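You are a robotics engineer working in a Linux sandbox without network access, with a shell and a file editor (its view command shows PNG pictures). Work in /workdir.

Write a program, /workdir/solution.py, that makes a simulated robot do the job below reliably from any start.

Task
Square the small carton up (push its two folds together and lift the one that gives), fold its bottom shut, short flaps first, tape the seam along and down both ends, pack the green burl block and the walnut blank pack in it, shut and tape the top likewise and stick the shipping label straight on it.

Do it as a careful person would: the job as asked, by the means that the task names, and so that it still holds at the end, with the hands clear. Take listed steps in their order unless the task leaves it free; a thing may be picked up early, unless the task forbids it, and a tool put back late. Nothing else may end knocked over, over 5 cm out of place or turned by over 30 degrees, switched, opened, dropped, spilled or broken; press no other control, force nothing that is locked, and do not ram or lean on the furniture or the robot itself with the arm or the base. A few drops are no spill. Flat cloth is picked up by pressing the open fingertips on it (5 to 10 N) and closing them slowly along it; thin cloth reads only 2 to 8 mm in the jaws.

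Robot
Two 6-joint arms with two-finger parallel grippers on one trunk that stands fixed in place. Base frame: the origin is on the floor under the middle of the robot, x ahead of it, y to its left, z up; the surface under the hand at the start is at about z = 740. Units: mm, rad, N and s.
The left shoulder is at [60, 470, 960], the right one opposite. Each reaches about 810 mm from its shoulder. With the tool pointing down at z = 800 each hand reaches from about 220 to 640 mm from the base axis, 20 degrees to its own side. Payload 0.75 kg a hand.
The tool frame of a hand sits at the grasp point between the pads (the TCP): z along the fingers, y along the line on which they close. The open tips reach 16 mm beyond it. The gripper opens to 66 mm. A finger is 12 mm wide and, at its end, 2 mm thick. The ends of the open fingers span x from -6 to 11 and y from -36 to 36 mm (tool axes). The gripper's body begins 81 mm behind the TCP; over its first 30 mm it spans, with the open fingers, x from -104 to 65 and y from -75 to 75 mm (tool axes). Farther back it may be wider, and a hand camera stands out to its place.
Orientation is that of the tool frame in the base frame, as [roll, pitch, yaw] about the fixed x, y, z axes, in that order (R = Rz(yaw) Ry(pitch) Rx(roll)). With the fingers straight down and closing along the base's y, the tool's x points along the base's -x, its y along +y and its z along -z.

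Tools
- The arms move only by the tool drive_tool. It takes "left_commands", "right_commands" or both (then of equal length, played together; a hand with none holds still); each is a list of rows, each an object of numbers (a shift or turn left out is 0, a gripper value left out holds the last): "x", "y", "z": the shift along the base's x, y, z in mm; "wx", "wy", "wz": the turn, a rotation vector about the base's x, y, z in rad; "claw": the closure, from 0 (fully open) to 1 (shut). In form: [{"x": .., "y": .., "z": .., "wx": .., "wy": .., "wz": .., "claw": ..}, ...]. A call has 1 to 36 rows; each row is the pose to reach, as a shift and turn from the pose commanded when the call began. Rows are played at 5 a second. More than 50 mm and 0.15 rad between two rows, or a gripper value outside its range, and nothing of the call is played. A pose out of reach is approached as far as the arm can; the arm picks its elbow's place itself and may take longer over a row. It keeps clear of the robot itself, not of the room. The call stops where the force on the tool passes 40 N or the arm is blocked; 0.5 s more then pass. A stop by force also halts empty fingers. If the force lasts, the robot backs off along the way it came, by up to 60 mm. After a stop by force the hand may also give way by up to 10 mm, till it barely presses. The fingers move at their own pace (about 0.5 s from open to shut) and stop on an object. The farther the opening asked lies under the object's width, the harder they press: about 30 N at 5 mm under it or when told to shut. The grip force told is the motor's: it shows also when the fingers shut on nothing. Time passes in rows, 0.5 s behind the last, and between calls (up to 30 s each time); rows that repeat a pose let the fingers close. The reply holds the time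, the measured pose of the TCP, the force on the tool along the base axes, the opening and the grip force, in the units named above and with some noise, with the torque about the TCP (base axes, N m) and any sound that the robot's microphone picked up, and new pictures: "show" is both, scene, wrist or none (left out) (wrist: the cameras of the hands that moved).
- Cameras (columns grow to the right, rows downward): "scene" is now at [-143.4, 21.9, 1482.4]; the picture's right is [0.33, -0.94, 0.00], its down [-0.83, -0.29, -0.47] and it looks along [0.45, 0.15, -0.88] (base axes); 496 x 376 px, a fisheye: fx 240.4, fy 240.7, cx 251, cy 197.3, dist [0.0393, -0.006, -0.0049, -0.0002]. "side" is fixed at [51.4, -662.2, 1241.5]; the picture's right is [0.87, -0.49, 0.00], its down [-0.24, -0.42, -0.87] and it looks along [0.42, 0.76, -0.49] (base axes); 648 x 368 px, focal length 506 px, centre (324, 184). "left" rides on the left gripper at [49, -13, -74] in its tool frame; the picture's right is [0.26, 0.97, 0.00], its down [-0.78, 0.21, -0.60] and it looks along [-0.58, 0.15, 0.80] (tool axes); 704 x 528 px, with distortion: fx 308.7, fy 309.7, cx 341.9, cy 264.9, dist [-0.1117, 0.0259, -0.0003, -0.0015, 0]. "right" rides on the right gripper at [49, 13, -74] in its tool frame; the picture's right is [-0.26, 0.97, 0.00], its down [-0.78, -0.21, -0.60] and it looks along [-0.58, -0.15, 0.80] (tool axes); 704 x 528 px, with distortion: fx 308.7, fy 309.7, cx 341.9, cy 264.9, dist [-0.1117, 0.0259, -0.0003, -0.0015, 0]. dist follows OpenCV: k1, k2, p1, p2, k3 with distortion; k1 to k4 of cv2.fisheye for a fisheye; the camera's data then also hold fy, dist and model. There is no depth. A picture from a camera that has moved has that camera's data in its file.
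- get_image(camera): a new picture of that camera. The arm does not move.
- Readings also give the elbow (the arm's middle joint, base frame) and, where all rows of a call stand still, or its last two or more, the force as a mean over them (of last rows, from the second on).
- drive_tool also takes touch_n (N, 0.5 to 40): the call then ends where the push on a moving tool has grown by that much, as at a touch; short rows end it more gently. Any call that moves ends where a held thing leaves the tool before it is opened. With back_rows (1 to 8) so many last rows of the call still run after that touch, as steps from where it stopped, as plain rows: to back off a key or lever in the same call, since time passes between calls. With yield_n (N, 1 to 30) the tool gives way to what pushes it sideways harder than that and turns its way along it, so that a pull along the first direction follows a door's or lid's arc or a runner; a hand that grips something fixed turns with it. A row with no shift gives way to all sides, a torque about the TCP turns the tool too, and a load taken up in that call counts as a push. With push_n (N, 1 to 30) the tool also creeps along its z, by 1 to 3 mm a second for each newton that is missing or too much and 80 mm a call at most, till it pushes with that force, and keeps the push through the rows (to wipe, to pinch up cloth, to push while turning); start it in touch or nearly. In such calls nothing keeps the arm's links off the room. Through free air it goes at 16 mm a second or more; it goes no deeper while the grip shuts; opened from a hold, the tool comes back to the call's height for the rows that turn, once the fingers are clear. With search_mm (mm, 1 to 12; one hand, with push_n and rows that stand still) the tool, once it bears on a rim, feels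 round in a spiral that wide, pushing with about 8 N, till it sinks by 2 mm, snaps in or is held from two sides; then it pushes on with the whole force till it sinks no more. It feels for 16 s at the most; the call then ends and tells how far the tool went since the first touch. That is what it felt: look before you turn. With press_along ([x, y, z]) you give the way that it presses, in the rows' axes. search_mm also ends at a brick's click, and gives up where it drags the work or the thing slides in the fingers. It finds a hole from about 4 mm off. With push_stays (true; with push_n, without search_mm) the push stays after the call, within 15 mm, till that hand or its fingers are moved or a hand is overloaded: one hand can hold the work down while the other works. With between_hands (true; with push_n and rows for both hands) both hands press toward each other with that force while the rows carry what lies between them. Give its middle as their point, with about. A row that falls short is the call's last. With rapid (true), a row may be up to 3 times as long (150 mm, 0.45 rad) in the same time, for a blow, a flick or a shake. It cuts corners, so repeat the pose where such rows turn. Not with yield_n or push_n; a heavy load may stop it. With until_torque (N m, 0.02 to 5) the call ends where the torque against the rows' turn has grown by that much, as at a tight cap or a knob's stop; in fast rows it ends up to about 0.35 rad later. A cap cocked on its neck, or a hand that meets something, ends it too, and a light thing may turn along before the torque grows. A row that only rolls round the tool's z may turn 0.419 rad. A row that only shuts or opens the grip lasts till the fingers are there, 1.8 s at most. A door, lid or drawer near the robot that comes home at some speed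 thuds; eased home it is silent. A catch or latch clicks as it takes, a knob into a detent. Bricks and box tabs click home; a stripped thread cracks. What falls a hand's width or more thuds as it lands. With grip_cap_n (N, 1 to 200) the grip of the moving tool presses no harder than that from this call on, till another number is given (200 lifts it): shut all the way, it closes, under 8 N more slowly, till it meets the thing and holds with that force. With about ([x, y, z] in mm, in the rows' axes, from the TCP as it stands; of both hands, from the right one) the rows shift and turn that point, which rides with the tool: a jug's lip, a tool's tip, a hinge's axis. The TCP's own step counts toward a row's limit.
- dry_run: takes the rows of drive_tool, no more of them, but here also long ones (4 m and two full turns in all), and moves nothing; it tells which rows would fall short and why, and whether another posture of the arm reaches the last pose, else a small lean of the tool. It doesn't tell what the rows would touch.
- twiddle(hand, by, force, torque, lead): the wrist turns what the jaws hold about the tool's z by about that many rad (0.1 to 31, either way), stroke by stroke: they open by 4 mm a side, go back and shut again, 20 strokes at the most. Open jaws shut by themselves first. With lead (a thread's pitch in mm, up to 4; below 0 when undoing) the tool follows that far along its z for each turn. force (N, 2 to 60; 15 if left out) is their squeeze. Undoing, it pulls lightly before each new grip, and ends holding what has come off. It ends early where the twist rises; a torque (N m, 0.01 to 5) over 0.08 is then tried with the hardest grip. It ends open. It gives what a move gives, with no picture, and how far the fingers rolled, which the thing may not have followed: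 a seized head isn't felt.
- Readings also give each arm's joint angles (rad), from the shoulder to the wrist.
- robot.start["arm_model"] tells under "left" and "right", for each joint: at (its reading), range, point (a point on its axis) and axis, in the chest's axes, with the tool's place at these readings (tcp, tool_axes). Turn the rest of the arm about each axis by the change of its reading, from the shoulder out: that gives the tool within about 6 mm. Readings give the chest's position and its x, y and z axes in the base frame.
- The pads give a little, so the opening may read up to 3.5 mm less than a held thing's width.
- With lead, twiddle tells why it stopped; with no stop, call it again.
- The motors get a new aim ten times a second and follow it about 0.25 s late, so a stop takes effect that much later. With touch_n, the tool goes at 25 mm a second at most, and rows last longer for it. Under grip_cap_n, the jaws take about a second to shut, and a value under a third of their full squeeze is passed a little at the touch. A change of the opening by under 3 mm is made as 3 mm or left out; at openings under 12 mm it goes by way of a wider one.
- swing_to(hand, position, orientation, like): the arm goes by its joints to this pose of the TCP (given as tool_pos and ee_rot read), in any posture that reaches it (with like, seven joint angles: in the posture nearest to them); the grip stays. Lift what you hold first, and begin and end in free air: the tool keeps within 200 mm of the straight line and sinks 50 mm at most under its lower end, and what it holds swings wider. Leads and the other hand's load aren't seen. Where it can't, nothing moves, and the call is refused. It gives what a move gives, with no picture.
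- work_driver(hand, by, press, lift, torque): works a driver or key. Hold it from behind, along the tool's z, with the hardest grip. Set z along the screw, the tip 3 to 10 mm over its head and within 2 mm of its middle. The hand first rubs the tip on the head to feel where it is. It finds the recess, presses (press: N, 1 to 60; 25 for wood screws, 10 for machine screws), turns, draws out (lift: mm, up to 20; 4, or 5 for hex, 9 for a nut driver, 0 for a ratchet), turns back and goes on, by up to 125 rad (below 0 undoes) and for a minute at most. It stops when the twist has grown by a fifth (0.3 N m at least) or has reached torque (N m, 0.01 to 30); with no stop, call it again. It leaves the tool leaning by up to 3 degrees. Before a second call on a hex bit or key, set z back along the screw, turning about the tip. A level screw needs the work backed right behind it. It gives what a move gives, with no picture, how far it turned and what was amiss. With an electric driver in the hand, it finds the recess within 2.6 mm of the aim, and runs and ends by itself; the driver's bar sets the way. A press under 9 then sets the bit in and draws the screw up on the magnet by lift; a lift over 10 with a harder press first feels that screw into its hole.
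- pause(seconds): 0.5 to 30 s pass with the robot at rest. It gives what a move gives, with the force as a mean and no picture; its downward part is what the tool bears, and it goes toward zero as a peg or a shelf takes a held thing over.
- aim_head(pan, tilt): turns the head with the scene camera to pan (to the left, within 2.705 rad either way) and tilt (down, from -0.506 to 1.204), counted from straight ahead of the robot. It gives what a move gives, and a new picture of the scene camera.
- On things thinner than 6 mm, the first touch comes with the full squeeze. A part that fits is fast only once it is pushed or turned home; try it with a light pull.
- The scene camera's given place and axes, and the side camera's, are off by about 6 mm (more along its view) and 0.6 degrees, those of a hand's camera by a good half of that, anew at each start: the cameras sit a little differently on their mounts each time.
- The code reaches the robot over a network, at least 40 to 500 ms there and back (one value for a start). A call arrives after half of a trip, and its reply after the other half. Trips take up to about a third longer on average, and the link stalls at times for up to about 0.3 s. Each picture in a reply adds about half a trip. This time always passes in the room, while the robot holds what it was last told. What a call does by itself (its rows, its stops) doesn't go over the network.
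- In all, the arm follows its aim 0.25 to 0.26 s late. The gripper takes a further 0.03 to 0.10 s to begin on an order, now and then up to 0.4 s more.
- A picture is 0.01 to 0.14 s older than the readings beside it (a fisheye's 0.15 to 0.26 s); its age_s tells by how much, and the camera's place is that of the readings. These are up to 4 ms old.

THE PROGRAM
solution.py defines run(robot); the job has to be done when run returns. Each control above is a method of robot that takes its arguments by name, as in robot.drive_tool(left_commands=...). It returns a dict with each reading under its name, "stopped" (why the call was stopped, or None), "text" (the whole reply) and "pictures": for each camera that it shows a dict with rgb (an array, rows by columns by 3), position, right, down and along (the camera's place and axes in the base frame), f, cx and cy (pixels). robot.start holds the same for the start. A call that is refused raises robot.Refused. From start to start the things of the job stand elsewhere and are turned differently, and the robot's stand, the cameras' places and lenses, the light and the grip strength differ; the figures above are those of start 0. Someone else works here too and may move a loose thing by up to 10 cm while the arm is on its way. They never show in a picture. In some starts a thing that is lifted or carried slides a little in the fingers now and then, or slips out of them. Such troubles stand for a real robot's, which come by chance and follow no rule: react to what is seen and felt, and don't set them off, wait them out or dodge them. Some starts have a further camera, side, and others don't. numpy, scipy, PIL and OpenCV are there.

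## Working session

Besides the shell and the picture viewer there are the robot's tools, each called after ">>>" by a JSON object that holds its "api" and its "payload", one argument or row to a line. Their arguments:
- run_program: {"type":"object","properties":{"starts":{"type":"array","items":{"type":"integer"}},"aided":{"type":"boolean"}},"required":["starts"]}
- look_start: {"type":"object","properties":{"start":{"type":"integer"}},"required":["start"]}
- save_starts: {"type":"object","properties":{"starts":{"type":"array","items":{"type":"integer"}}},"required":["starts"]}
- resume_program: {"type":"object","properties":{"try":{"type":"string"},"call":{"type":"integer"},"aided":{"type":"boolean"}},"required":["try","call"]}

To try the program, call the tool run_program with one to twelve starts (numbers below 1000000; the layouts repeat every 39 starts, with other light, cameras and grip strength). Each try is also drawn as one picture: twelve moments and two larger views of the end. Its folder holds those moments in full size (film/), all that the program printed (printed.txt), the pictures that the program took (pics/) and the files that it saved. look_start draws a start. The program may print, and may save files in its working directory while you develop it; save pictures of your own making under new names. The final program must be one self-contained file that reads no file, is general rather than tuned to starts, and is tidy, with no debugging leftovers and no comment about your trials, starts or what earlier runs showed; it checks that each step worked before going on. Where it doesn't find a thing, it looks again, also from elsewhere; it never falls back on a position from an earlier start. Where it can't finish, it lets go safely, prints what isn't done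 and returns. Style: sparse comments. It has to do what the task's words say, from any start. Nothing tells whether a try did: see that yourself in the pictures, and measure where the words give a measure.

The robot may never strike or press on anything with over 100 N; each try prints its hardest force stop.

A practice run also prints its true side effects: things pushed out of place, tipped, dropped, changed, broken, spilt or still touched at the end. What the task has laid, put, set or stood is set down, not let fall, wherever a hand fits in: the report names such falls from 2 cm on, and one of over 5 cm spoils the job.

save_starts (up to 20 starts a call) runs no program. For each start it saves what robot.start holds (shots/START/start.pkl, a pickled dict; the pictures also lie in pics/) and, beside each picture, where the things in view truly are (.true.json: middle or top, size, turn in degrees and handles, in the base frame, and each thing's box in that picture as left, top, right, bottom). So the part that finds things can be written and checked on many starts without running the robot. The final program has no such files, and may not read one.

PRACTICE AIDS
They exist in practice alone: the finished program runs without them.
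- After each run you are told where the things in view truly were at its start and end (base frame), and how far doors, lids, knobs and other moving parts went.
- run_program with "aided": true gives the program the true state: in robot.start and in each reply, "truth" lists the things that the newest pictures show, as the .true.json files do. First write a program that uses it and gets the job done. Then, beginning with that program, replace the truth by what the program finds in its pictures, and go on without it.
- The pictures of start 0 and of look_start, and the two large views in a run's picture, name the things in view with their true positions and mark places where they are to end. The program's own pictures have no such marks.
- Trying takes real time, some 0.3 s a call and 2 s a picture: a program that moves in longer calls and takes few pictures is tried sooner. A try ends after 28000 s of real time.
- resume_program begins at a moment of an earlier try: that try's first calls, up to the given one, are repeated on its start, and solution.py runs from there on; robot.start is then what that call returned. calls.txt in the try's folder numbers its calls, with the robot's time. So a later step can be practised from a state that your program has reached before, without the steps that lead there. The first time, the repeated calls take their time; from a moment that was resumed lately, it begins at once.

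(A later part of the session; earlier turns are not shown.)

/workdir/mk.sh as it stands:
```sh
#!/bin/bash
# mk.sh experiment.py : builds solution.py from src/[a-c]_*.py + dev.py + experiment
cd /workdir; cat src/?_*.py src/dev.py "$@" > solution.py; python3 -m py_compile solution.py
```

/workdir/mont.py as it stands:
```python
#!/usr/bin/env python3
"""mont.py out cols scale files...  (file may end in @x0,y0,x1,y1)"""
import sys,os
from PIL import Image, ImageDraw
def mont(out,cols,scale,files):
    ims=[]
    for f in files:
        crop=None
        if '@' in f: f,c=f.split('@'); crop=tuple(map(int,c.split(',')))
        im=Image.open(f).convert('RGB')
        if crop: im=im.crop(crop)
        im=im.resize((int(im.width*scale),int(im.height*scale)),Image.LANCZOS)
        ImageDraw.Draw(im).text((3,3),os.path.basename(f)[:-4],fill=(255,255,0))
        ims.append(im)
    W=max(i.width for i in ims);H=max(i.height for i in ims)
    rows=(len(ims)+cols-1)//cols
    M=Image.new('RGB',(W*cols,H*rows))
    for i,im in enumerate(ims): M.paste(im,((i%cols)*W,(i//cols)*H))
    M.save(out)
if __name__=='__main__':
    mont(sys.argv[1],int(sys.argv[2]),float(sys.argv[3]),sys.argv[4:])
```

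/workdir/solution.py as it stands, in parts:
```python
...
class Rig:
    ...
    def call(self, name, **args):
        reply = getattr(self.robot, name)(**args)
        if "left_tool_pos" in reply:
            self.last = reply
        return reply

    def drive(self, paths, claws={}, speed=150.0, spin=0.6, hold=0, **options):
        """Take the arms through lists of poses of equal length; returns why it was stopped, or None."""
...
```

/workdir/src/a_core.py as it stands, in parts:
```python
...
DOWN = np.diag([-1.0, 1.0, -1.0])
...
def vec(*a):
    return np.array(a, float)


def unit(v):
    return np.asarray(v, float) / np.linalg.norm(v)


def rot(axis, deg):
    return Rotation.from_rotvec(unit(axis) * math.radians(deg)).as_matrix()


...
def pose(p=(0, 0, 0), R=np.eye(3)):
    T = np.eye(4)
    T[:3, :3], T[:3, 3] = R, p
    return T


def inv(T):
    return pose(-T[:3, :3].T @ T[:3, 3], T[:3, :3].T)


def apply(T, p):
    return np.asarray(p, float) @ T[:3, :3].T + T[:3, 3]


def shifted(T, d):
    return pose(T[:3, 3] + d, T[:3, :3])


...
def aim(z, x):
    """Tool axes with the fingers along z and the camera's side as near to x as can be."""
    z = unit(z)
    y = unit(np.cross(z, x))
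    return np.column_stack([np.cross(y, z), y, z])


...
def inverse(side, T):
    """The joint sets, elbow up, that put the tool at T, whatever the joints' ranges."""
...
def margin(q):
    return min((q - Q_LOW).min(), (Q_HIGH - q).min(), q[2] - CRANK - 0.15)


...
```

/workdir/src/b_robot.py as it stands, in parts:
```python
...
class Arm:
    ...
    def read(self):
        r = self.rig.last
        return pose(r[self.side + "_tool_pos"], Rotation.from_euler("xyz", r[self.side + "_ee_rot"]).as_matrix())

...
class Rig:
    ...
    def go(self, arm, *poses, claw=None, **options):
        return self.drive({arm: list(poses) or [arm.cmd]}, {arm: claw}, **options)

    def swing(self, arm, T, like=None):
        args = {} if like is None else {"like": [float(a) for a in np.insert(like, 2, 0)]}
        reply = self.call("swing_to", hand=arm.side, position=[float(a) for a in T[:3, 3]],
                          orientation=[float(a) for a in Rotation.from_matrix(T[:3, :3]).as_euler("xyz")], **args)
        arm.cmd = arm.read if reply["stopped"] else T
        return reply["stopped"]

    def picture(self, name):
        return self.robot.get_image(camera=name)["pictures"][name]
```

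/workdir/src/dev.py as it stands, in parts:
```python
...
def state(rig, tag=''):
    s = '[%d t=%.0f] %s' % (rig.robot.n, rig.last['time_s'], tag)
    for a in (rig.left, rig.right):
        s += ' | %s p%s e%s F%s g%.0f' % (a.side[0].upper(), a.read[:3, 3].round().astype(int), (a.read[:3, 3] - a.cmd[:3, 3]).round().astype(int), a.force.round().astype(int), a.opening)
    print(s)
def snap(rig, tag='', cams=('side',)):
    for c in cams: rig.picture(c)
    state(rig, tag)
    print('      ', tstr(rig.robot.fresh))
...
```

View /workdir/v/a.png

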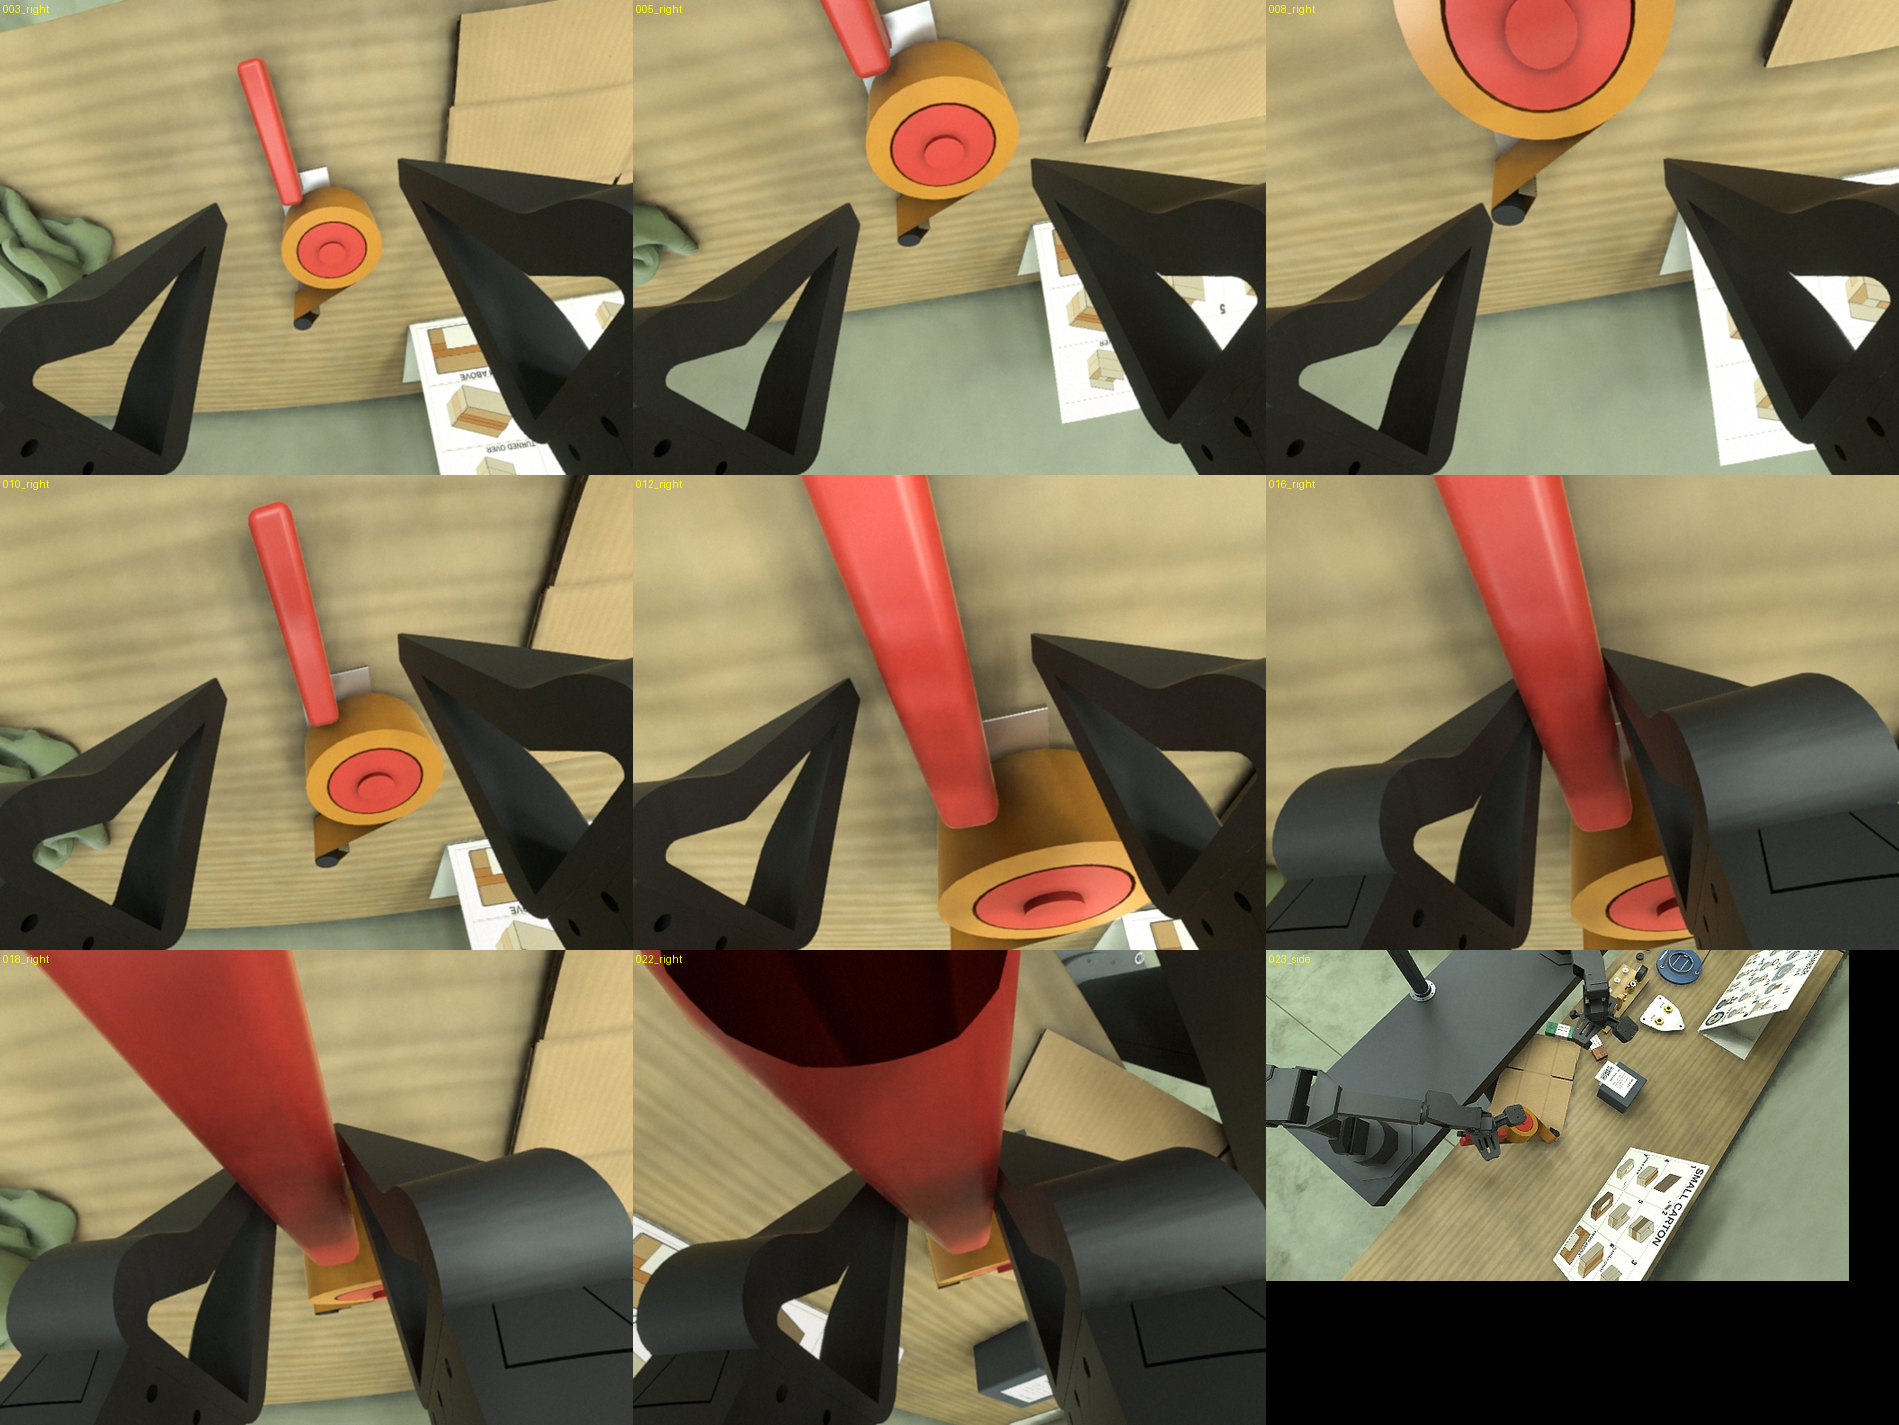

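View /workdir/v/b.png

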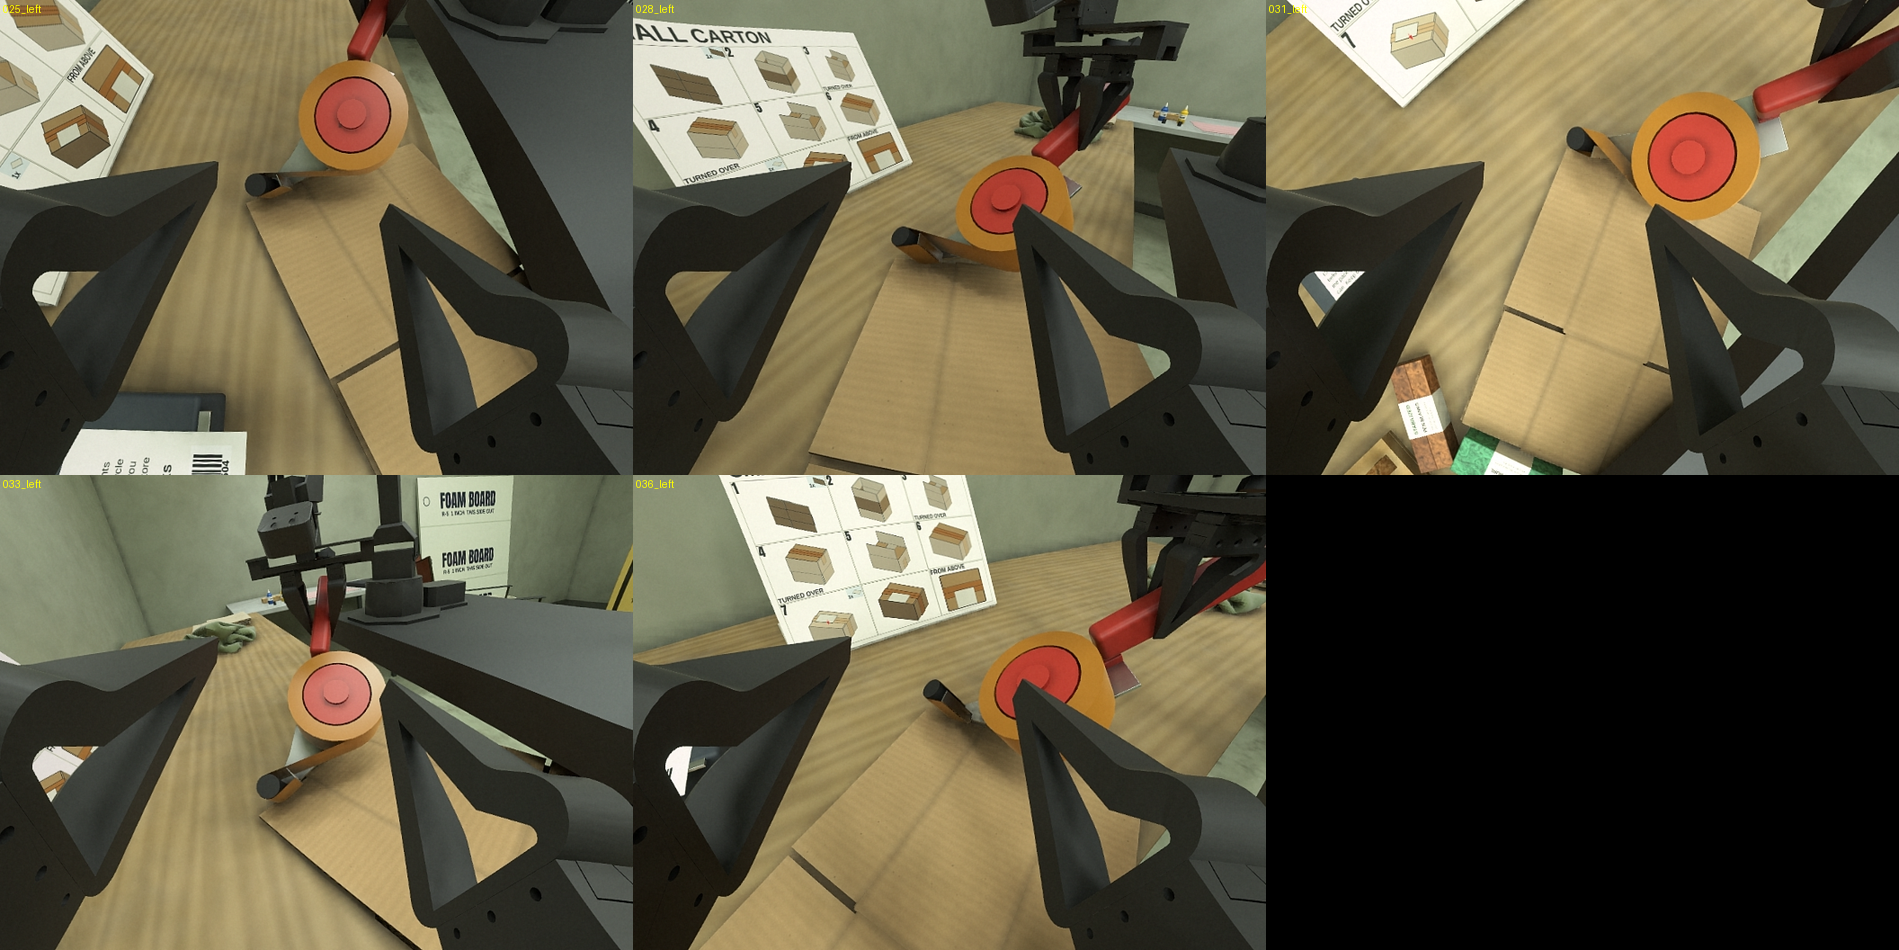

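```bash
cd /workdir; cat >> src/dev.py <<'E'

CAM0 = {'right': pose([49, 13, -74], np.column_stack([[-0.26, 0.97, 0], [-0.78, -0.21, -0.60], [-0.58, -0.15, 0.80]])),
       'left': pose([49, -13, -74], np.column_stack([[0.26, 0.97, 0], [-0.78, 0.21, -0.60], [-0.58, 0.15, 0.80]]))}
for _T in CAM0.values():
    _u, _, _vt = np.linalg.svd(_T[:3, :3]); _T[:3, :3] = _u @ _vt
def dev_view(side, target, d, dist, up=None, off=22):
    """tool pose so that the camera looks at target from direction d (target above the fingers in the picture)"""
    d = unit(d)
    best = None
    for roll in ([0] if up is not None else range(0, 360, 15)):
        C = pose(np.array(target) + d * dist, aim(-d, np.cross(up if up is not None else Z + 0.01 * X, d)) @ rot(Z, roll) @ rot(X, -off))
        T = C @ inv(CAM0[side])
        for q in inverse(side, T)[:1]:
            low = min(apply(T, [[x, y, z] for x in (-104, 65) for y in (-75, 75) for z in (-81, -111)] + [[0, 36, 16], [0, -36, 16]])[:, 2])
            sc = min(margin(q), 0.3) - 0.1 * abs(q[3]) - 0.03 * abs(q[5]) + min(low - 800, 0) / 100
            if best is None or sc > best[0]: best = (sc, T, q, low)
    return best
E
cat > ex/e2.py <<'E'
def experiment(rig):
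    L, R = rig.left, rig.right
    def view(a, target, d, dist, **k):
        b = dev_view(a.side, target, d, dist, **k)
        if b is None or b[3] < 765: print('no view', d); return
        try:
            rig.swing(a, b[1], like=b[2]); rig.picture(a.side); state(rig, str(d))
        except rig.robot.Refused as e: print(e)
    view(R, [700, -210, 860], (-1, 0, 0.8), 330, off=35)
    view(R, [690, -150, 780], (-1, 0, 0.9), 190, off=25)
    rig.swing(R, pose([400, -400, 1000], DOWN))
    tip = vec(560, -540, 769)
    for d, dist in [((0, 0, 1), 190), ((-0.2, 0.5, 1), 170), ((0, 1, 0.9), 170), ((0.3, 0.7, 1), 170), ((-0.2, -0.6, 1), 180)]:
        view(R, tip, d, dist)
    view(R, [430, -543, 769], (0, 0, 1), 300, off=30)
    view(R, [370, -560, 769], (0, 1, 0.8), 220, off=30)
    rig.swing(R, pose([400, -200, 900], DOWN))
    view(L, [400, -200, 950], (0, 1, 0.05), 260, off=15)
    rig.swing(R, pose([400, -200, 900], rot(Z, 90) @ DOWN))
    rig.picture('left')
    rig.go(R, claw=1, hold=3)
    rig.picture('left')
    rig.swing(R, pose([400, -200, 900], rot(Z, 45) @ DOWN))
    rig.go(R, claw=0, hold=3)
    rig.picture('left')
E
./mk.sh ex/e2.py
```

```text
(no output)
```

>>> {"api": "run_program", "payload": {
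  "starts": [1]
}}

```text
start 1: the program ran to its end; ended at 31 s after 29 calls; force stops 0; side effects: none; picture: runs/006_start1/film.png
truly, at the start (base frame, mm): small carton middle [395.0, -135.0, 742.0], turned -90.0 degrees; green burl block middle [335.0, 65.0, 757.0], turned -4.0 degrees; small carton inside top [350.0, -135.0, 818.0], turned -90.0 degrees; walnut blank pack middle [363.0, 146.0, 751.0], turned -14.0 degrees; shipping label middle [505.0, 140.0, 815.0], turned -90.0 degrees; label feeder middle [531.0, 140.0, 777.0], turned -90.0 degrees; maple pen blank middle [347.0, 315.0, 785.0], turned -90.0 degrees; small carton left bottom flap middle [310.0, -100.0, 748.0], turned to 0.0 degrees (shut 90.0, open 0.0); small carton front bottom flap middle [306.0, -135.0, 742.0], turned to 0.0 degrees (shut 90.0, open 0.0); maple pen blank middle [347.0, 360.0, 785.0], turned -90.0 degrees; small carton left wall middle [395.0, -100.0, 748.0], turned to 2.0 degrees (shut 90.0, open 0.0); blue sealing ring middle [281.0, 331.0, 767.0], turned -90.0 degrees; small carton back bottom flap middle [306.0, -285.0, 751.0], turned to 0.0 degrees (shut 90.0, open 0.0); small carton back wall middle [395.0, -285.0, 751.0], turned to 178.0 degrees (shut 90.0, open 0.0); small carton left top flap middle [480.0, -100.0, 748.0], turned to 0.0 degrees (shut 90.0, open 0.0); maple pen blank middle [347.0, 405.0, 785.0], turned -90.0 degrees
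truly, at the end (base frame, mm): green burl block middle [335.0, 65.0, 757.0], turned -4.0 degrees; small carton inside top [350.0, -135.0, 818.0], turned -90.0 degrees; walnut blank pack middle [363.0, 146.0, 751.0], turned -14.0 degrees; shipping label middle [505.0, 140.0, 815.0], turned -90.0 degrees; small carton back wall middle [395.0, -285.0, 751.0], turned to 178.0 degrees (shut 90.0, open 0.0); small carton left wall middle [395.0, -100.0, 748.0], turned to 2.0 degrees (shut 90.0, open 0.0); small carton back top flap middle [484.0, -285.0, 751.0], turned to 0.0 degrees (shut 90.0, open 0.0); small carton back bottom flap middle [306.0, -285.0, 751.0], turned to 0.0 degrees (shut 90.0, open 0.0); small carton front top flap middle [484.0, -135.0, 742.0], turned to 0.0 degrees (shut 90.0, open 0.0); small carton front bottom flap middle [306.0, -135.0, 742.0], turned to 0.0 degrees (shut 90.0, open 0.0); small carton left top flap middle [480.0, -100.0, 748.0], turned to 0.0 degrees (shut 90.0, open 0.0); small carton left bottom flap middle [310.0, -100.0, 748.0], turned to 0.0 degrees (shut 90.0, open 0.0); label feeder middle [531.0, 140.0, 777.0], turned -90.0 degrees; red tape gun middle [429.0, -543.0, 769.0], turned 5.0 degrees; carton leaflet middle [769.0, -210.0, 873.0], turned -90.0 degrees; maple pen blank middle [347.0, 315.0, 785.0], turned -90.0 degrees
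truly, parts that move: small carton left bottom flap turns from 90 (shut) to 0 (open) degrees: 0 at the start, 0 to 0 on the way, 0 at the end; small carton front bottom flap turns from 90 (shut) to 0 (open) degrees: 0 at the start, 0 to 0 on the way, 0 at the end; small carton left wall turns from 90 (shut) to 0 (open) degrees: 2 at the start, 2 to 2 on the way, 2 at the end; small carton back bottom flap turns from 90 (shut) to 0 (open) degrees: 0 at the start, 0 to 0 on the way, 0 at the end; small carton back wall turns from 90 (shut) to 0 (open) degrees: 178 at the start, 178 to 178 on the way, 178 at the end; small carton left top flap turns from 90 (shut) to 0 (open) degrees: 0 at the start, 0 to 0 on the way, 0 at the end; small carton front top flap turns from 90 (shut) to 0 (open) degrees: 0 at the start, 0 to 0 on the way, 0 at the end; small carton back top flap turns from 90 (shut) to 0 (open) degrees: 0 at the start, 0 to 0 on the way, 0 at the end
[2 t=2] (-1, 0, 0.8) | L p[394 137 972] e[0 0 0] F[ 0 -1  0] g66 | R p[ 520 -174 1040] e[-2  2 -5] F[0 1 1] g66
[4 t=4] (-1, 0, 0.9) | L p[394 137 972] e[0 0 0] F[1 0 0] g66 | R p[ 627 -143  862] e[ -6  -1 -15] F[-4 -3  0] g66
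[7 t=8] (0, 0, 1) | L p[394 137 971] e[ 0 -1  0] F[ 1 -1  0] g66 | R p[ 577 -560  864] e[ -5   2 -10] F[-5  2 -1] g66
[9 t=9] (-0.2, 0.5, 1) | L p[394 137 971] e[0 0 0] F[ 2 -1  1] g66 | R p[ 569 -504  831] e[ -5   0 -20] F[ 5  0 -1] g66
[11 t=11] (0, 1, 0.9) | L p[394 137 971] e[0 0 0] F[ 1 -1  1] g66 | R p[ 569 -497  836] e[ -6  -3 -10] F[-5 -2  1] g66
[13 t=12] (0.3, 0.7, 1) | L p[394 137 971] e[ 0 -1  0] F[ 0 -1 -1] g66 | R p[ 574 -518  846] e[-5 -2 -9] F[-5  0  1] g66
[15 t=15] (-0.2, -0.6, 1) | L p[394 137 971] e[ 0 -1  0] F[ 2 -1  0] g66 | R p[ 570 -581  847] e[ -3   4 -10] F[-1  1  0] g66
[17 t=17] (0, 0, 1) | L p[394 137 971] e[ 0 -1  0] F[ 1 -1  0] g66 | R p[ 466 -566  977] e[  0  -2 -12] F[ 4 -2  0] g66
[19 t=19] (0, 1, 0.8) | L p[394 137 971] e[0 0 0] F[ 0 -1  0] g66 | R p[ 411 -451  854] e[-1 -1 -2] F[1 0 1] g66
[22 t=23] (0, 1, 0.05) | L p[412 -28 956] e[ -6   0 -12] F[-1  2  1] g66 | R p[ 395 -207  883] e[ -5  -7 -17] F[ 0  0 -1] g66
```

```bash
cd /workdir; P=runs/006_start1/pics; python3 mont.py v/a.png 3 0.9 $(ls $P/*_right.png | tail -9); python3 mont.py v/b.png 4 0.9 $(ls $P/*_left.png | tail -4 | sed 's/$/@120,0,620,400/')
```

```text
(no output)
```

View /workdir/v/a.png

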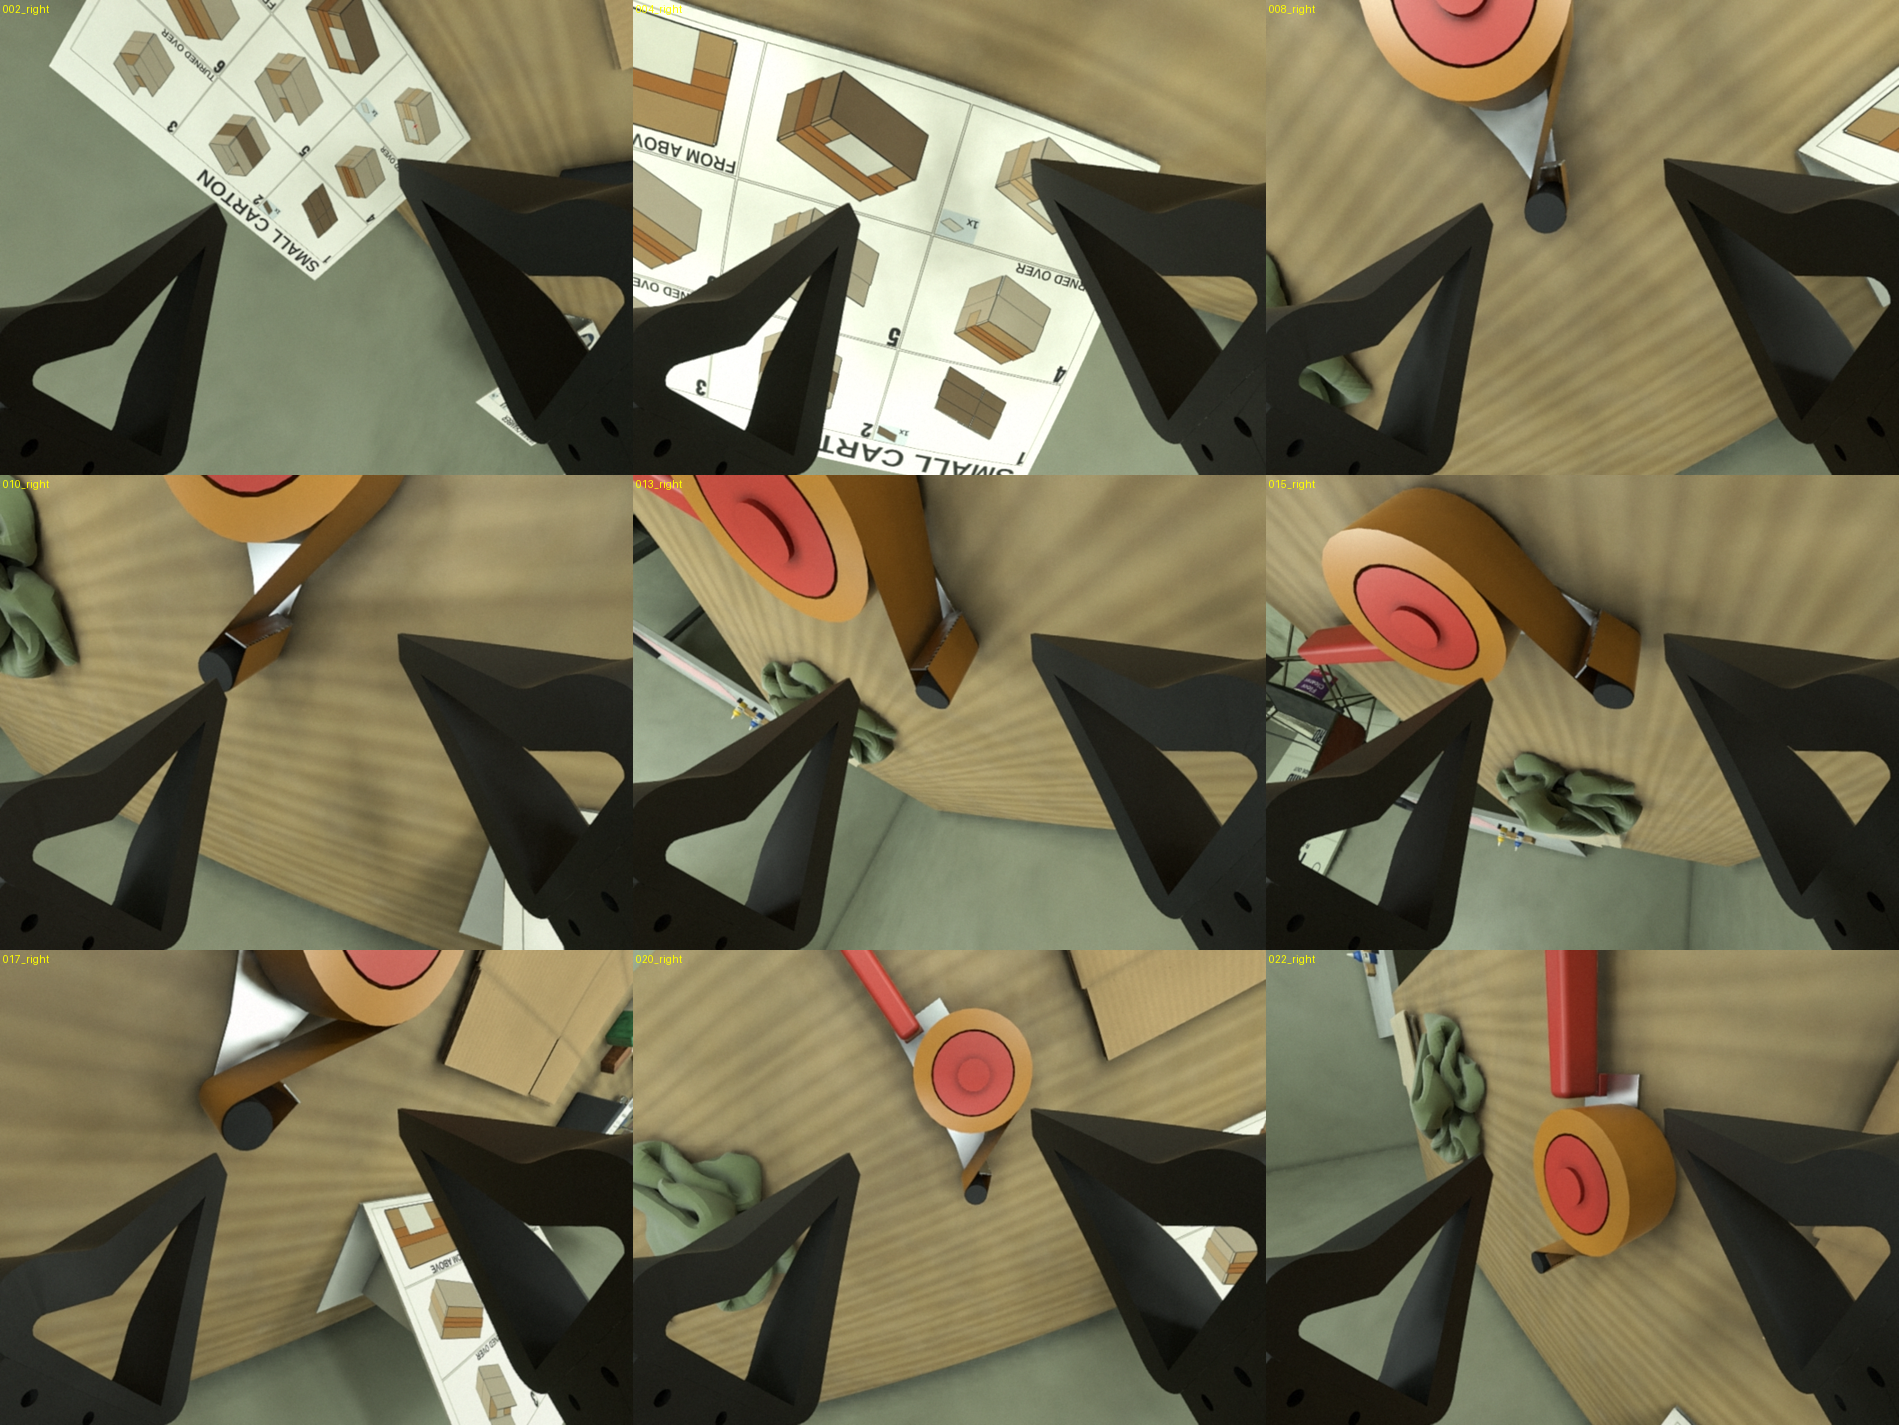

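View /workdir/v/b.png

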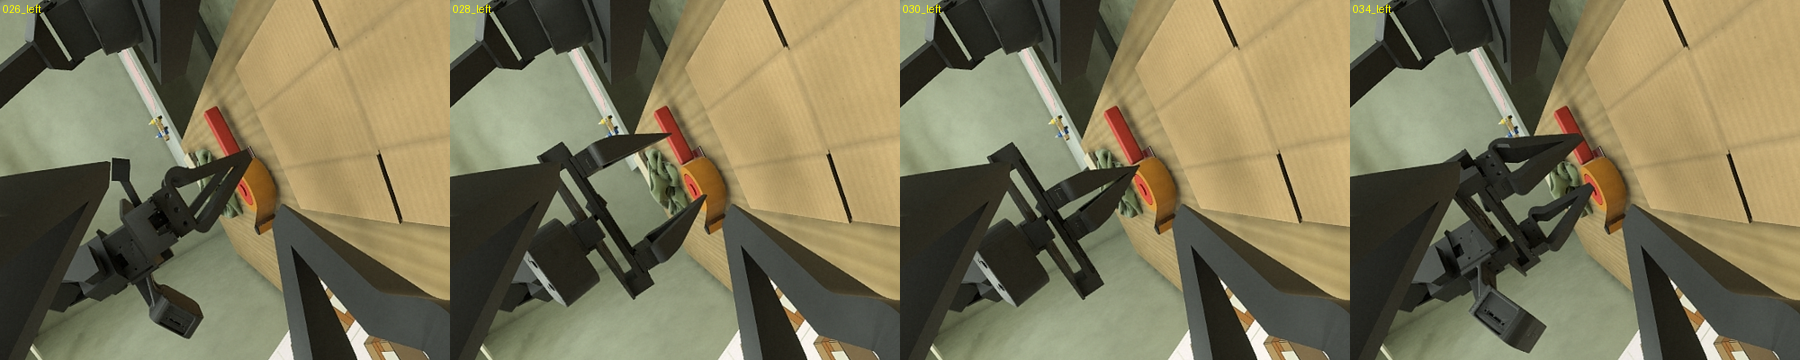

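```bash
cd /workdir
cat > ex/e3.py <<'E'
def experiment(rig):
    L, R = rig.left, rig.right
    rig.call('aim_head', pan=-0.3, tilt=0.95)
    x = 395
    RL = rot(Z, -90) @ DOWN
    RL = rot(X, 10) @ RL
    rig.swing(L, pose([x, -5, 860], RL))
    RR = rot(X, 25) @ DOWN
    def rp(y, z, Rm=RR):   # lower fingertip at y, z
        return pose(vec(x, y, z) - Rm @ vec(0, -33, 16), Rm)
    rig.swing(R, rp(-410, 840))
    rig.drive({L: [pose([x, -10, 765], RL)], R: [rp(-410, 750)]}, speed=80); snap(rig, 'down')
    rig.go(L, shifted(L.cmd, [0, 0, -20]), touch_n=3); state(rig, 'Ltouch')
    rig.go(R, shifted(R.cmd, [0, 0, -20]), touch_n=3); state(rig, 'Rtouch')
    rig.go(L, shifted(L.cmd, [0, -8, 1]))
    snap(rig, 'ready', ('side', 'right', 'left'))
    rig.go(R, rp(-388, 744), speed=40); snap(rig, 'push', ('side', 'right'))
    for a in [5, 10, 20, 40, 60, 80, 90, 100]:
        r = 146
        y, z = -243 - r * math.cos(math.radians(a)), 742 + r * math.sin(math.radians(a))
        rig.go(R, rp(y, z - 6), speed=80); snap(rig, 'a%d' % a, ('side', 'right') if a in (20, 90) else ('side',))
    rig.go(R, shifted(R.cmd, [0, -60, 0]), speed=50); snap(rig, 'back')
    rig.go(R, shifted(R.cmd, [0, -30, 90]), speed=80); snap(rig, 'off')
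    rig.call('pause', seconds=10); snap(rig, 'later')
E
./mk.sh ex/e3.py
cat > last.sh <<'E'
#!/bin/bash
ls -d /workdir/runs/*/ | tail -1
E
chmod +x last.sh
```

```text
(no output)
```

>>> {"api": "run_program", "payload": {
  "starts": [1],
  "aided": true
}}

```text
start 1: the program crashed; ended at 2 s after 2 calls; force stops 0; side effects: none; picture: runs/007_start1/film.png
truly, at the start (base frame, mm): small carton middle [395.0, -135.0, 742.0], turned -90.0 degrees; green burl block middle [335.0, 65.0, 757.0], turned -4.0 degrees; small carton inside top [350.0, -135.0, 818.0], turned -90.0 degrees; walnut blank pack middle [363.0, 146.0, 751.0], turned -14.0 degrees; shipping label middle [505.0, 140.0, 815.0], turned -90.0 degrees; label feeder middle [531.0, 140.0, 777.0], turned -90.0 degrees; maple pen blank middle [347.0, 315.0, 785.0], turned -90.0 degrees; small carton left bottom flap middle [310.0, -100.0, 748.0], turned to 0.0 degrees (shut 90.0, open 0.0); small carton front bottom flap middle [306.0, -135.0, 742.0], turned to 0.0 degrees (shut 90.0, open 0.0); maple pen blank middle [347.0, 360.0, 785.0], turned -90.0 degrees; small carton left wall middle [395.0, -100.0, 748.0], turned to 2.0 degrees (shut 90.0, open 0.0); blue sealing ring middle [281.0, 331.0, 767.0], turned -90.0 degrees; small carton back bottom flap middle [306.0, -285.0, 751.0], turned to 0.0 degrees (shut 90.0, open 0.0); small carton back wall middle [395.0, -285.0, 751.0], turned to 178.0 degrees (shut 90.0, open 0.0); small carton left top flap middle [480.0, -100.0, 748.0], turned to 0.0 degrees (shut 90.0, open 0.0); maple pen blank middle [347.0, 405.0, 785.0], turned -90.0 degrees
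truly, at the end (base frame, mm): small carton middle [395.0, -135.0, 742.0], turned -90.0 degrees; green burl block middle [335.0, 65.0, 757.0], turned -4.0 degrees; small carton inside top [350.0, -135.0, 818.0], turned -90.0 degrees; walnut blank pack middle [363.0, 146.0, 751.0], turned -14.0 degrees; shipping label middle [505.0, 140.0, 815.0], turned -90.0 degrees; label feeder middle [531.0, 140.0, 777.0], turned -90.0 degrees; maple pen blank middle [347.0, 315.0, 785.0], turned -90.0 degrees; small carton left bottom flap middle [310.0, -100.0, 748.0], turned to 0.0 degrees (shut 90.0, open 0.0); small carton front bottom flap middle [306.0, -135.0, 742.0], turned to 0.0 degrees (shut 90.0, open 0.0); maple pen blank middle [347.0, 360.0, 785.0], turned -90.0 degrees; small carton left wall middle [395.0, -100.0, 748.0], turned to 2.0 degrees (shut 90.0, open 0.0); blue sealing ring middle [281.0, 331.0, 767.0], turned -90.0 degrees; small carton back bottom flap middle [306.0, -285.0, 751.0], turned to 0.0 degrees (shut 90.0, open 0.0); small carton back wall middle [395.0, -285.0, 751.0], turned to 178.0 degrees (shut 90.0, open 0.0); small carton left top flap middle [480.0, -100.0, 748.0], turned to 0.0 degrees (shut 90.0, open 0.0); maple pen blank middle [347.0, 405.0, 785.0], turned -90.0 degrees
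truly, parts that move: small carton left bottom flap turns from 90 (shut) to 0 (open) degrees: 0 at the start, 0 to 0 on the way, 0 at the end; small carton front bottom flap turns from 90 (shut) to 0 (open) degrees: 0 at the start, 0 to 0 on the way, 0 at the end; small carton left wall turns from 90 (shut) to 0 (open) degrees: 2 at the start, 2 to 2 on the way, 2 at the end; small carton back bottom flap turns from 90 (shut) to 0 (open) degrees: 0 at the start, 0 to 0 on the way, 0 at the end; small carton back wall turns from 90 (shut) to 0 (open) degrees: 178 at the start, 178 to 178 on the way, 178 at the end; small carton left top flap turns from 90 (shut) to 0 (open) degrees: 0 at the start, 0 to 0 on the way, 0 at the end
Traceback (most recent call last):
  File "solution.py", line 297, in run
    experiment(rig)
    ~~~~~~~~~~^^^^^
  File "solution.py", line 323, in experiment
    rig.swing(L, pose([x, -5, 860], RL))
    ~~~~~~~~~^^^^^^^^^^^^^^^^^^^^^^^^^^^
  File "solution.py", line 244, in swing
    reply = self.call("swing_to", hand=arm.side, position=[float(a) for a in T[:3, 3]],
  File "solution.py", line 211, in call
    reply = getattr(self.robot, name)(**args)
  File "solution.py", line 273, in g
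    r = f(**a)
Refused: it found no way there; nothing moved
```

```bash
cd /workdir; python3 - <<'E'
s=open('ex/e3.py').read()
s=s.replace("    rig.swing(L, pose([x, -5, 860], RL))\n","")
s=s.replace("    rig.swing(R, rp(-410, 840))\n","    rig.swing(R, rp(-410, 840))\n    rig.go(L, pose([x, -5, 960], RL), pose([x, -5, 860], RL))\n")
s=s.replace("RL = rot(X, 10) @ RL","RL = rot(X, -15) @ RL")
open('ex/e3.py','w').write(s)
E
./mk.sh ex/e3.py
```

```text
(no output)
```

>>> {"api": "run_program", "payload": {
  "starts": [1],
  "aided": true
}}

```text
start 1: the program ran to its end; ended at 42 s after 38 calls; force stops 0; side effects: ship carton right is still touched; ship carton left is still touched; picture: runs/008_start1/film.png
truly, at the start (base frame, mm): small carton middle [395.0, -135.0, 742.0], turned -90.0 degrees; green burl block middle [335.0, 65.0, 757.0], turned -4.0 degrees; small carton inside top [350.0, -135.0, 818.0], turned -90.0 degrees; walnut blank pack middle [363.0, 146.0, 751.0], turned -14.0 degrees; shipping label middle [505.0, 140.0, 815.0], turned -90.0 degrees; label feeder middle [531.0, 140.0, 777.0], turned -90.0 degrees; maple pen blank middle [347.0, 315.0, 785.0], turned -90.0 degrees; small carton left bottom flap middle [310.0, -100.0, 748.0], turned to 0.0 degrees (shut 90.0, open 0.0); small carton front bottom flap middle [306.0, -135.0, 742.0], turned to 0.0 degrees (shut 90.0, open 0.0); maple pen blank middle [347.0, 360.0, 785.0], turned -90.0 degrees; small carton left wall middle [395.0, -100.0, 748.0], turned to 2.0 degrees (shut 90.0, open 0.0); blue sealing ring middle [281.0, 331.0, 767.0], turned -90.0 degrees; small carton back bottom flap middle [306.0, -285.0, 751.0], turned to 0.0 degrees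 (shut 90.0, open 0.0); small carton back wall middle [395.0, -285.0, 751.0], turned to 178.0 degrees (shut 90.0, open 0.0); small carton left top flap middle [480.0, -100.0, 748.0], turned to 0.0 degrees (shut 90.0, open 0.0); maple pen blank middle [347.0, 405.0, 785.0], turned -90.0 degrees
truly, at the end (base frame, mm): small carton middle [394.0, -113.0, 810.0], turned -89.0 degrees; green burl block middle [335.0, 65.0, 757.0], turned -4.0 degrees; small carton inside top [349.0, -66.0, 870.0], turned -89.0 degrees; walnut blank pack middle [363.0, 146.0, 751.0], turned -14.0 degrees; shipping label middle [505.0, 140.0, 815.0], turned -90.0 degrees; small carton right wall middle [396.0, -257.0, 927.0], turned to 2.1 degrees (shut 90.0, open 0.0); small carton left wall middle [394.0, -82.0, 793.0], turned to 2.1 degrees (shut 90.0, open 0.0); small carton back wall middle [396.0, -225.0, 910.0], turned to 177.9 degrees (shut 90.0, open 0.0); small carton right bottom flap middle [311.0, -257.0, 927.0], turned to -0.0 degrees (shut 90.0, open 0.0); small carton right top flap middle [481.0, -256.0, 927.0], turned to -0.0 degrees (shut 90.0, open 0.0); small carton left top flap middle [479.0, -81.0, 793.0], turned to 0.0 degrees (shut 90.0, open 0.0); small carton left bottom flap middle [309.0, -83.0, 793.0], turned to 0.0 degrees (shut 90.0, open 0.0); small carton back bottom flap middle [307.0, -226.0, 910.0], turned to 0.0 degrees (shut 90.0, open 0.0); small carton back top flap middle [484.0, -224.0, 910.0], turned to 0.0 degrees (shut 90.0, open 0.0); small carton front top flap middle [483.0, -112.0, 810.0], turned to -0.0 degrees (shut 90.0, open 0.0); small carton front bottom flap middle [305.0, -114.0, 810.0], turned to -0.0 degrees (shut 90.0, open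 0.0)
truly, parts that move: small carton left bottom flap turns from 90 (shut) to 0 (open) degrees: 0 at the start, 0 to 0 on the way, 0 at the end; small carton front bottom flap turns from 90 (shut) to 0 (open) degrees: 0 at the start, 0 to 0 on the way, -0 at the end; small carton left wall turns from 90 (shut) to 0 (open) degrees: 2 at the start, 2 to 2.1 on the way, 2.1 at the end; small carton back bottom flap turns from 90 (shut) to 0 (open) degrees: 0 at the start, 0 to 0 on the way, 0 at the end; small carton back wall turns from 90 (shut) to 0 (open) degrees: 178 at the start, 177.9 to 178 on the way, 177.9 at the end; small carton left top flap turns from 90 (shut) to 0 (open) degrees: 0 at the start, 0 to 0 on the way, 0 at the end; small carton back top flap turns from 90 (shut) to 0 (open) degrees: 0 at the start, 0 to 0 on the way, 0 at the end; small carton front top flap turns from 90 (shut) to 0 (open) degrees: 0 at the start, 0 to 0 on the way, -0 at the end
] F[-3  5  1] g66 | R p[ 395 -372  784] e[ 0 -8 -6] F[ 2 -3 -3] g66
       Kbf=0 Ktf=0 Kw=178 carton[394, -134, 746] y-90 t2; fbf=0 ftf=0 gun[429, -543, 769] y5 t0; label[505, 140, 815] y-90 t0; lbf=0 ltf=0 lw=2 rbf=0
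[21 t=19] a20 | L p[400 -10 764] e[3 5 1] F[-2  6  2] g66 | R p[ 392 -368  807] e[ -3 -11  -7] F[ 0 -4 -2] g66
       Kbf=0 Ktf=0 Kw=178 carton[392, -133, 753] y-90 t6; fbf=0 ftf=0 label[505, 140, 815] y-90 t0; lbf=0 ltf=0 lw=2 rbf=0 rtf=0 rw=2
[23 t=21] a40 | L p[403  -6 763] e[6 9 0] F[-2  9  2] g66 | R p[ 397 -354  851] e[  2 -23  -7] F[  1 -10   0] g66
       Kbf=0 Ktf=0 Kw=178 carton[396, -126, 767] y-90 t13; fbf=0 ftf=0 label[505, 140, 815] y-90 t0; lbf=0 ltf=0 lw=2 rbf=0 rtf=0 rw=2
[25 t=22] a60 | L p[402  -8 762] e[5 6 0] F[-2  4  0] g66 | R p[ 393 -299  882] e[-2 -6 -9] F[ 0 -1 -1] g66
       Kbf=0 Ktf=0 Kw=177 carton[396, -122, 790] y-89 t26; fbf=0 ftf=0 label[505, 140, 815] y-90 t0; lbf=0 ltf=0 lw=2 rbf=0 rtf=0 rw=2
[27 t=24] a80 | L p[404  -6 762] e[ 6  9 -1] F[-1  7  0] g66 | R p[ 400 -263  901] e[  5 -18  -7] F[-1 -8  3] g66
       Kbf=0 Ktf=0 Kw=177 carton[398, -113, 802] y-89 t34; fbf=0 ftf=0 label[505, 140, 815] y-90 t0; lbf=0 ltf=0 lw=2 rbf=0 rtf=0 rw=2
[30 t=25] a90 | L p[406  -4 762] e[ 8 11 -1] F[-2  9  4] g66 | R p[ 409 -252  912] e[ 14 -32   1] F[ -4 -17  10] g66
       Kbf=0 Ktf=0 Kw=177 carton[402, -108, 806] y-88 t36; fbf=0 ftf=0 gun[429, -543, 769] y5 t0; label[505, 140, 815] y-90 t0; lbf=0 ltf=0 lw=2
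[32 t=27] a100 | L p[410   2 761] e[13 16 -1] F[-3 14  8] g66 | R p[ 423 -244  916] e[ 28 -49   8] F[ -5 -26  19] g66
       Kbf=0 Ktf=0 Kw=177 carton[408, -101, 807] y-87 t37; fbf=0 ftf=0 gun[429, -543, 769] y5 t0; label[505, 140, 815] y-90 t0; lbf=0 ltf=0 lw=2
[34 t=29] back | L p[406  -4 762] e[ 9 10 -1] F[-2  5  0] g66 | R p[ 400 -259  904] e[ 5 -5 -4] F[ 3 -2  2] g66
       Kbf=0 Ktf=0 Kw=177 carton[400, -111, 803] y-89 t34; fbf=0 ftf=0 gun[429, -543, 769] y5 t0; label[505, 140, 815] y-90 t0; lbf=0 ltf=0 lw=2
[36 t=31] off | L p[399 -11 762] e[2 4 0] F[-1  2  0] g66 | R p[ 394 -283  987] e[ -1   1 -11] F[ 0  0 -2] g66
       Kbf=0 Ktf=0 Kw=177 carton[394, -113, 810] y-89 t38; fbf=0 ftf=0 gun[429, -543, 769] y5 t0; label[505, 140, 815] y-90 t0; lbf=0 ltf=0 lw=2
[38 t=42] later | L p[399 -11 762] e[2 4 0] F[-2  3  1] g66 | R p[ 394 -284  987] e[ -1   1 -11] F[ 1 -1 -2] g66
       Kbf=0 Ktf=0 Kw=177 carton[394, -113, 810] y-89 t38; fbf=0 ftf=0 gun[429, -543, 769] y5 t0; label[505, 140, 815] y-90 t0; lbf=0 ltf=0 lw=2
```

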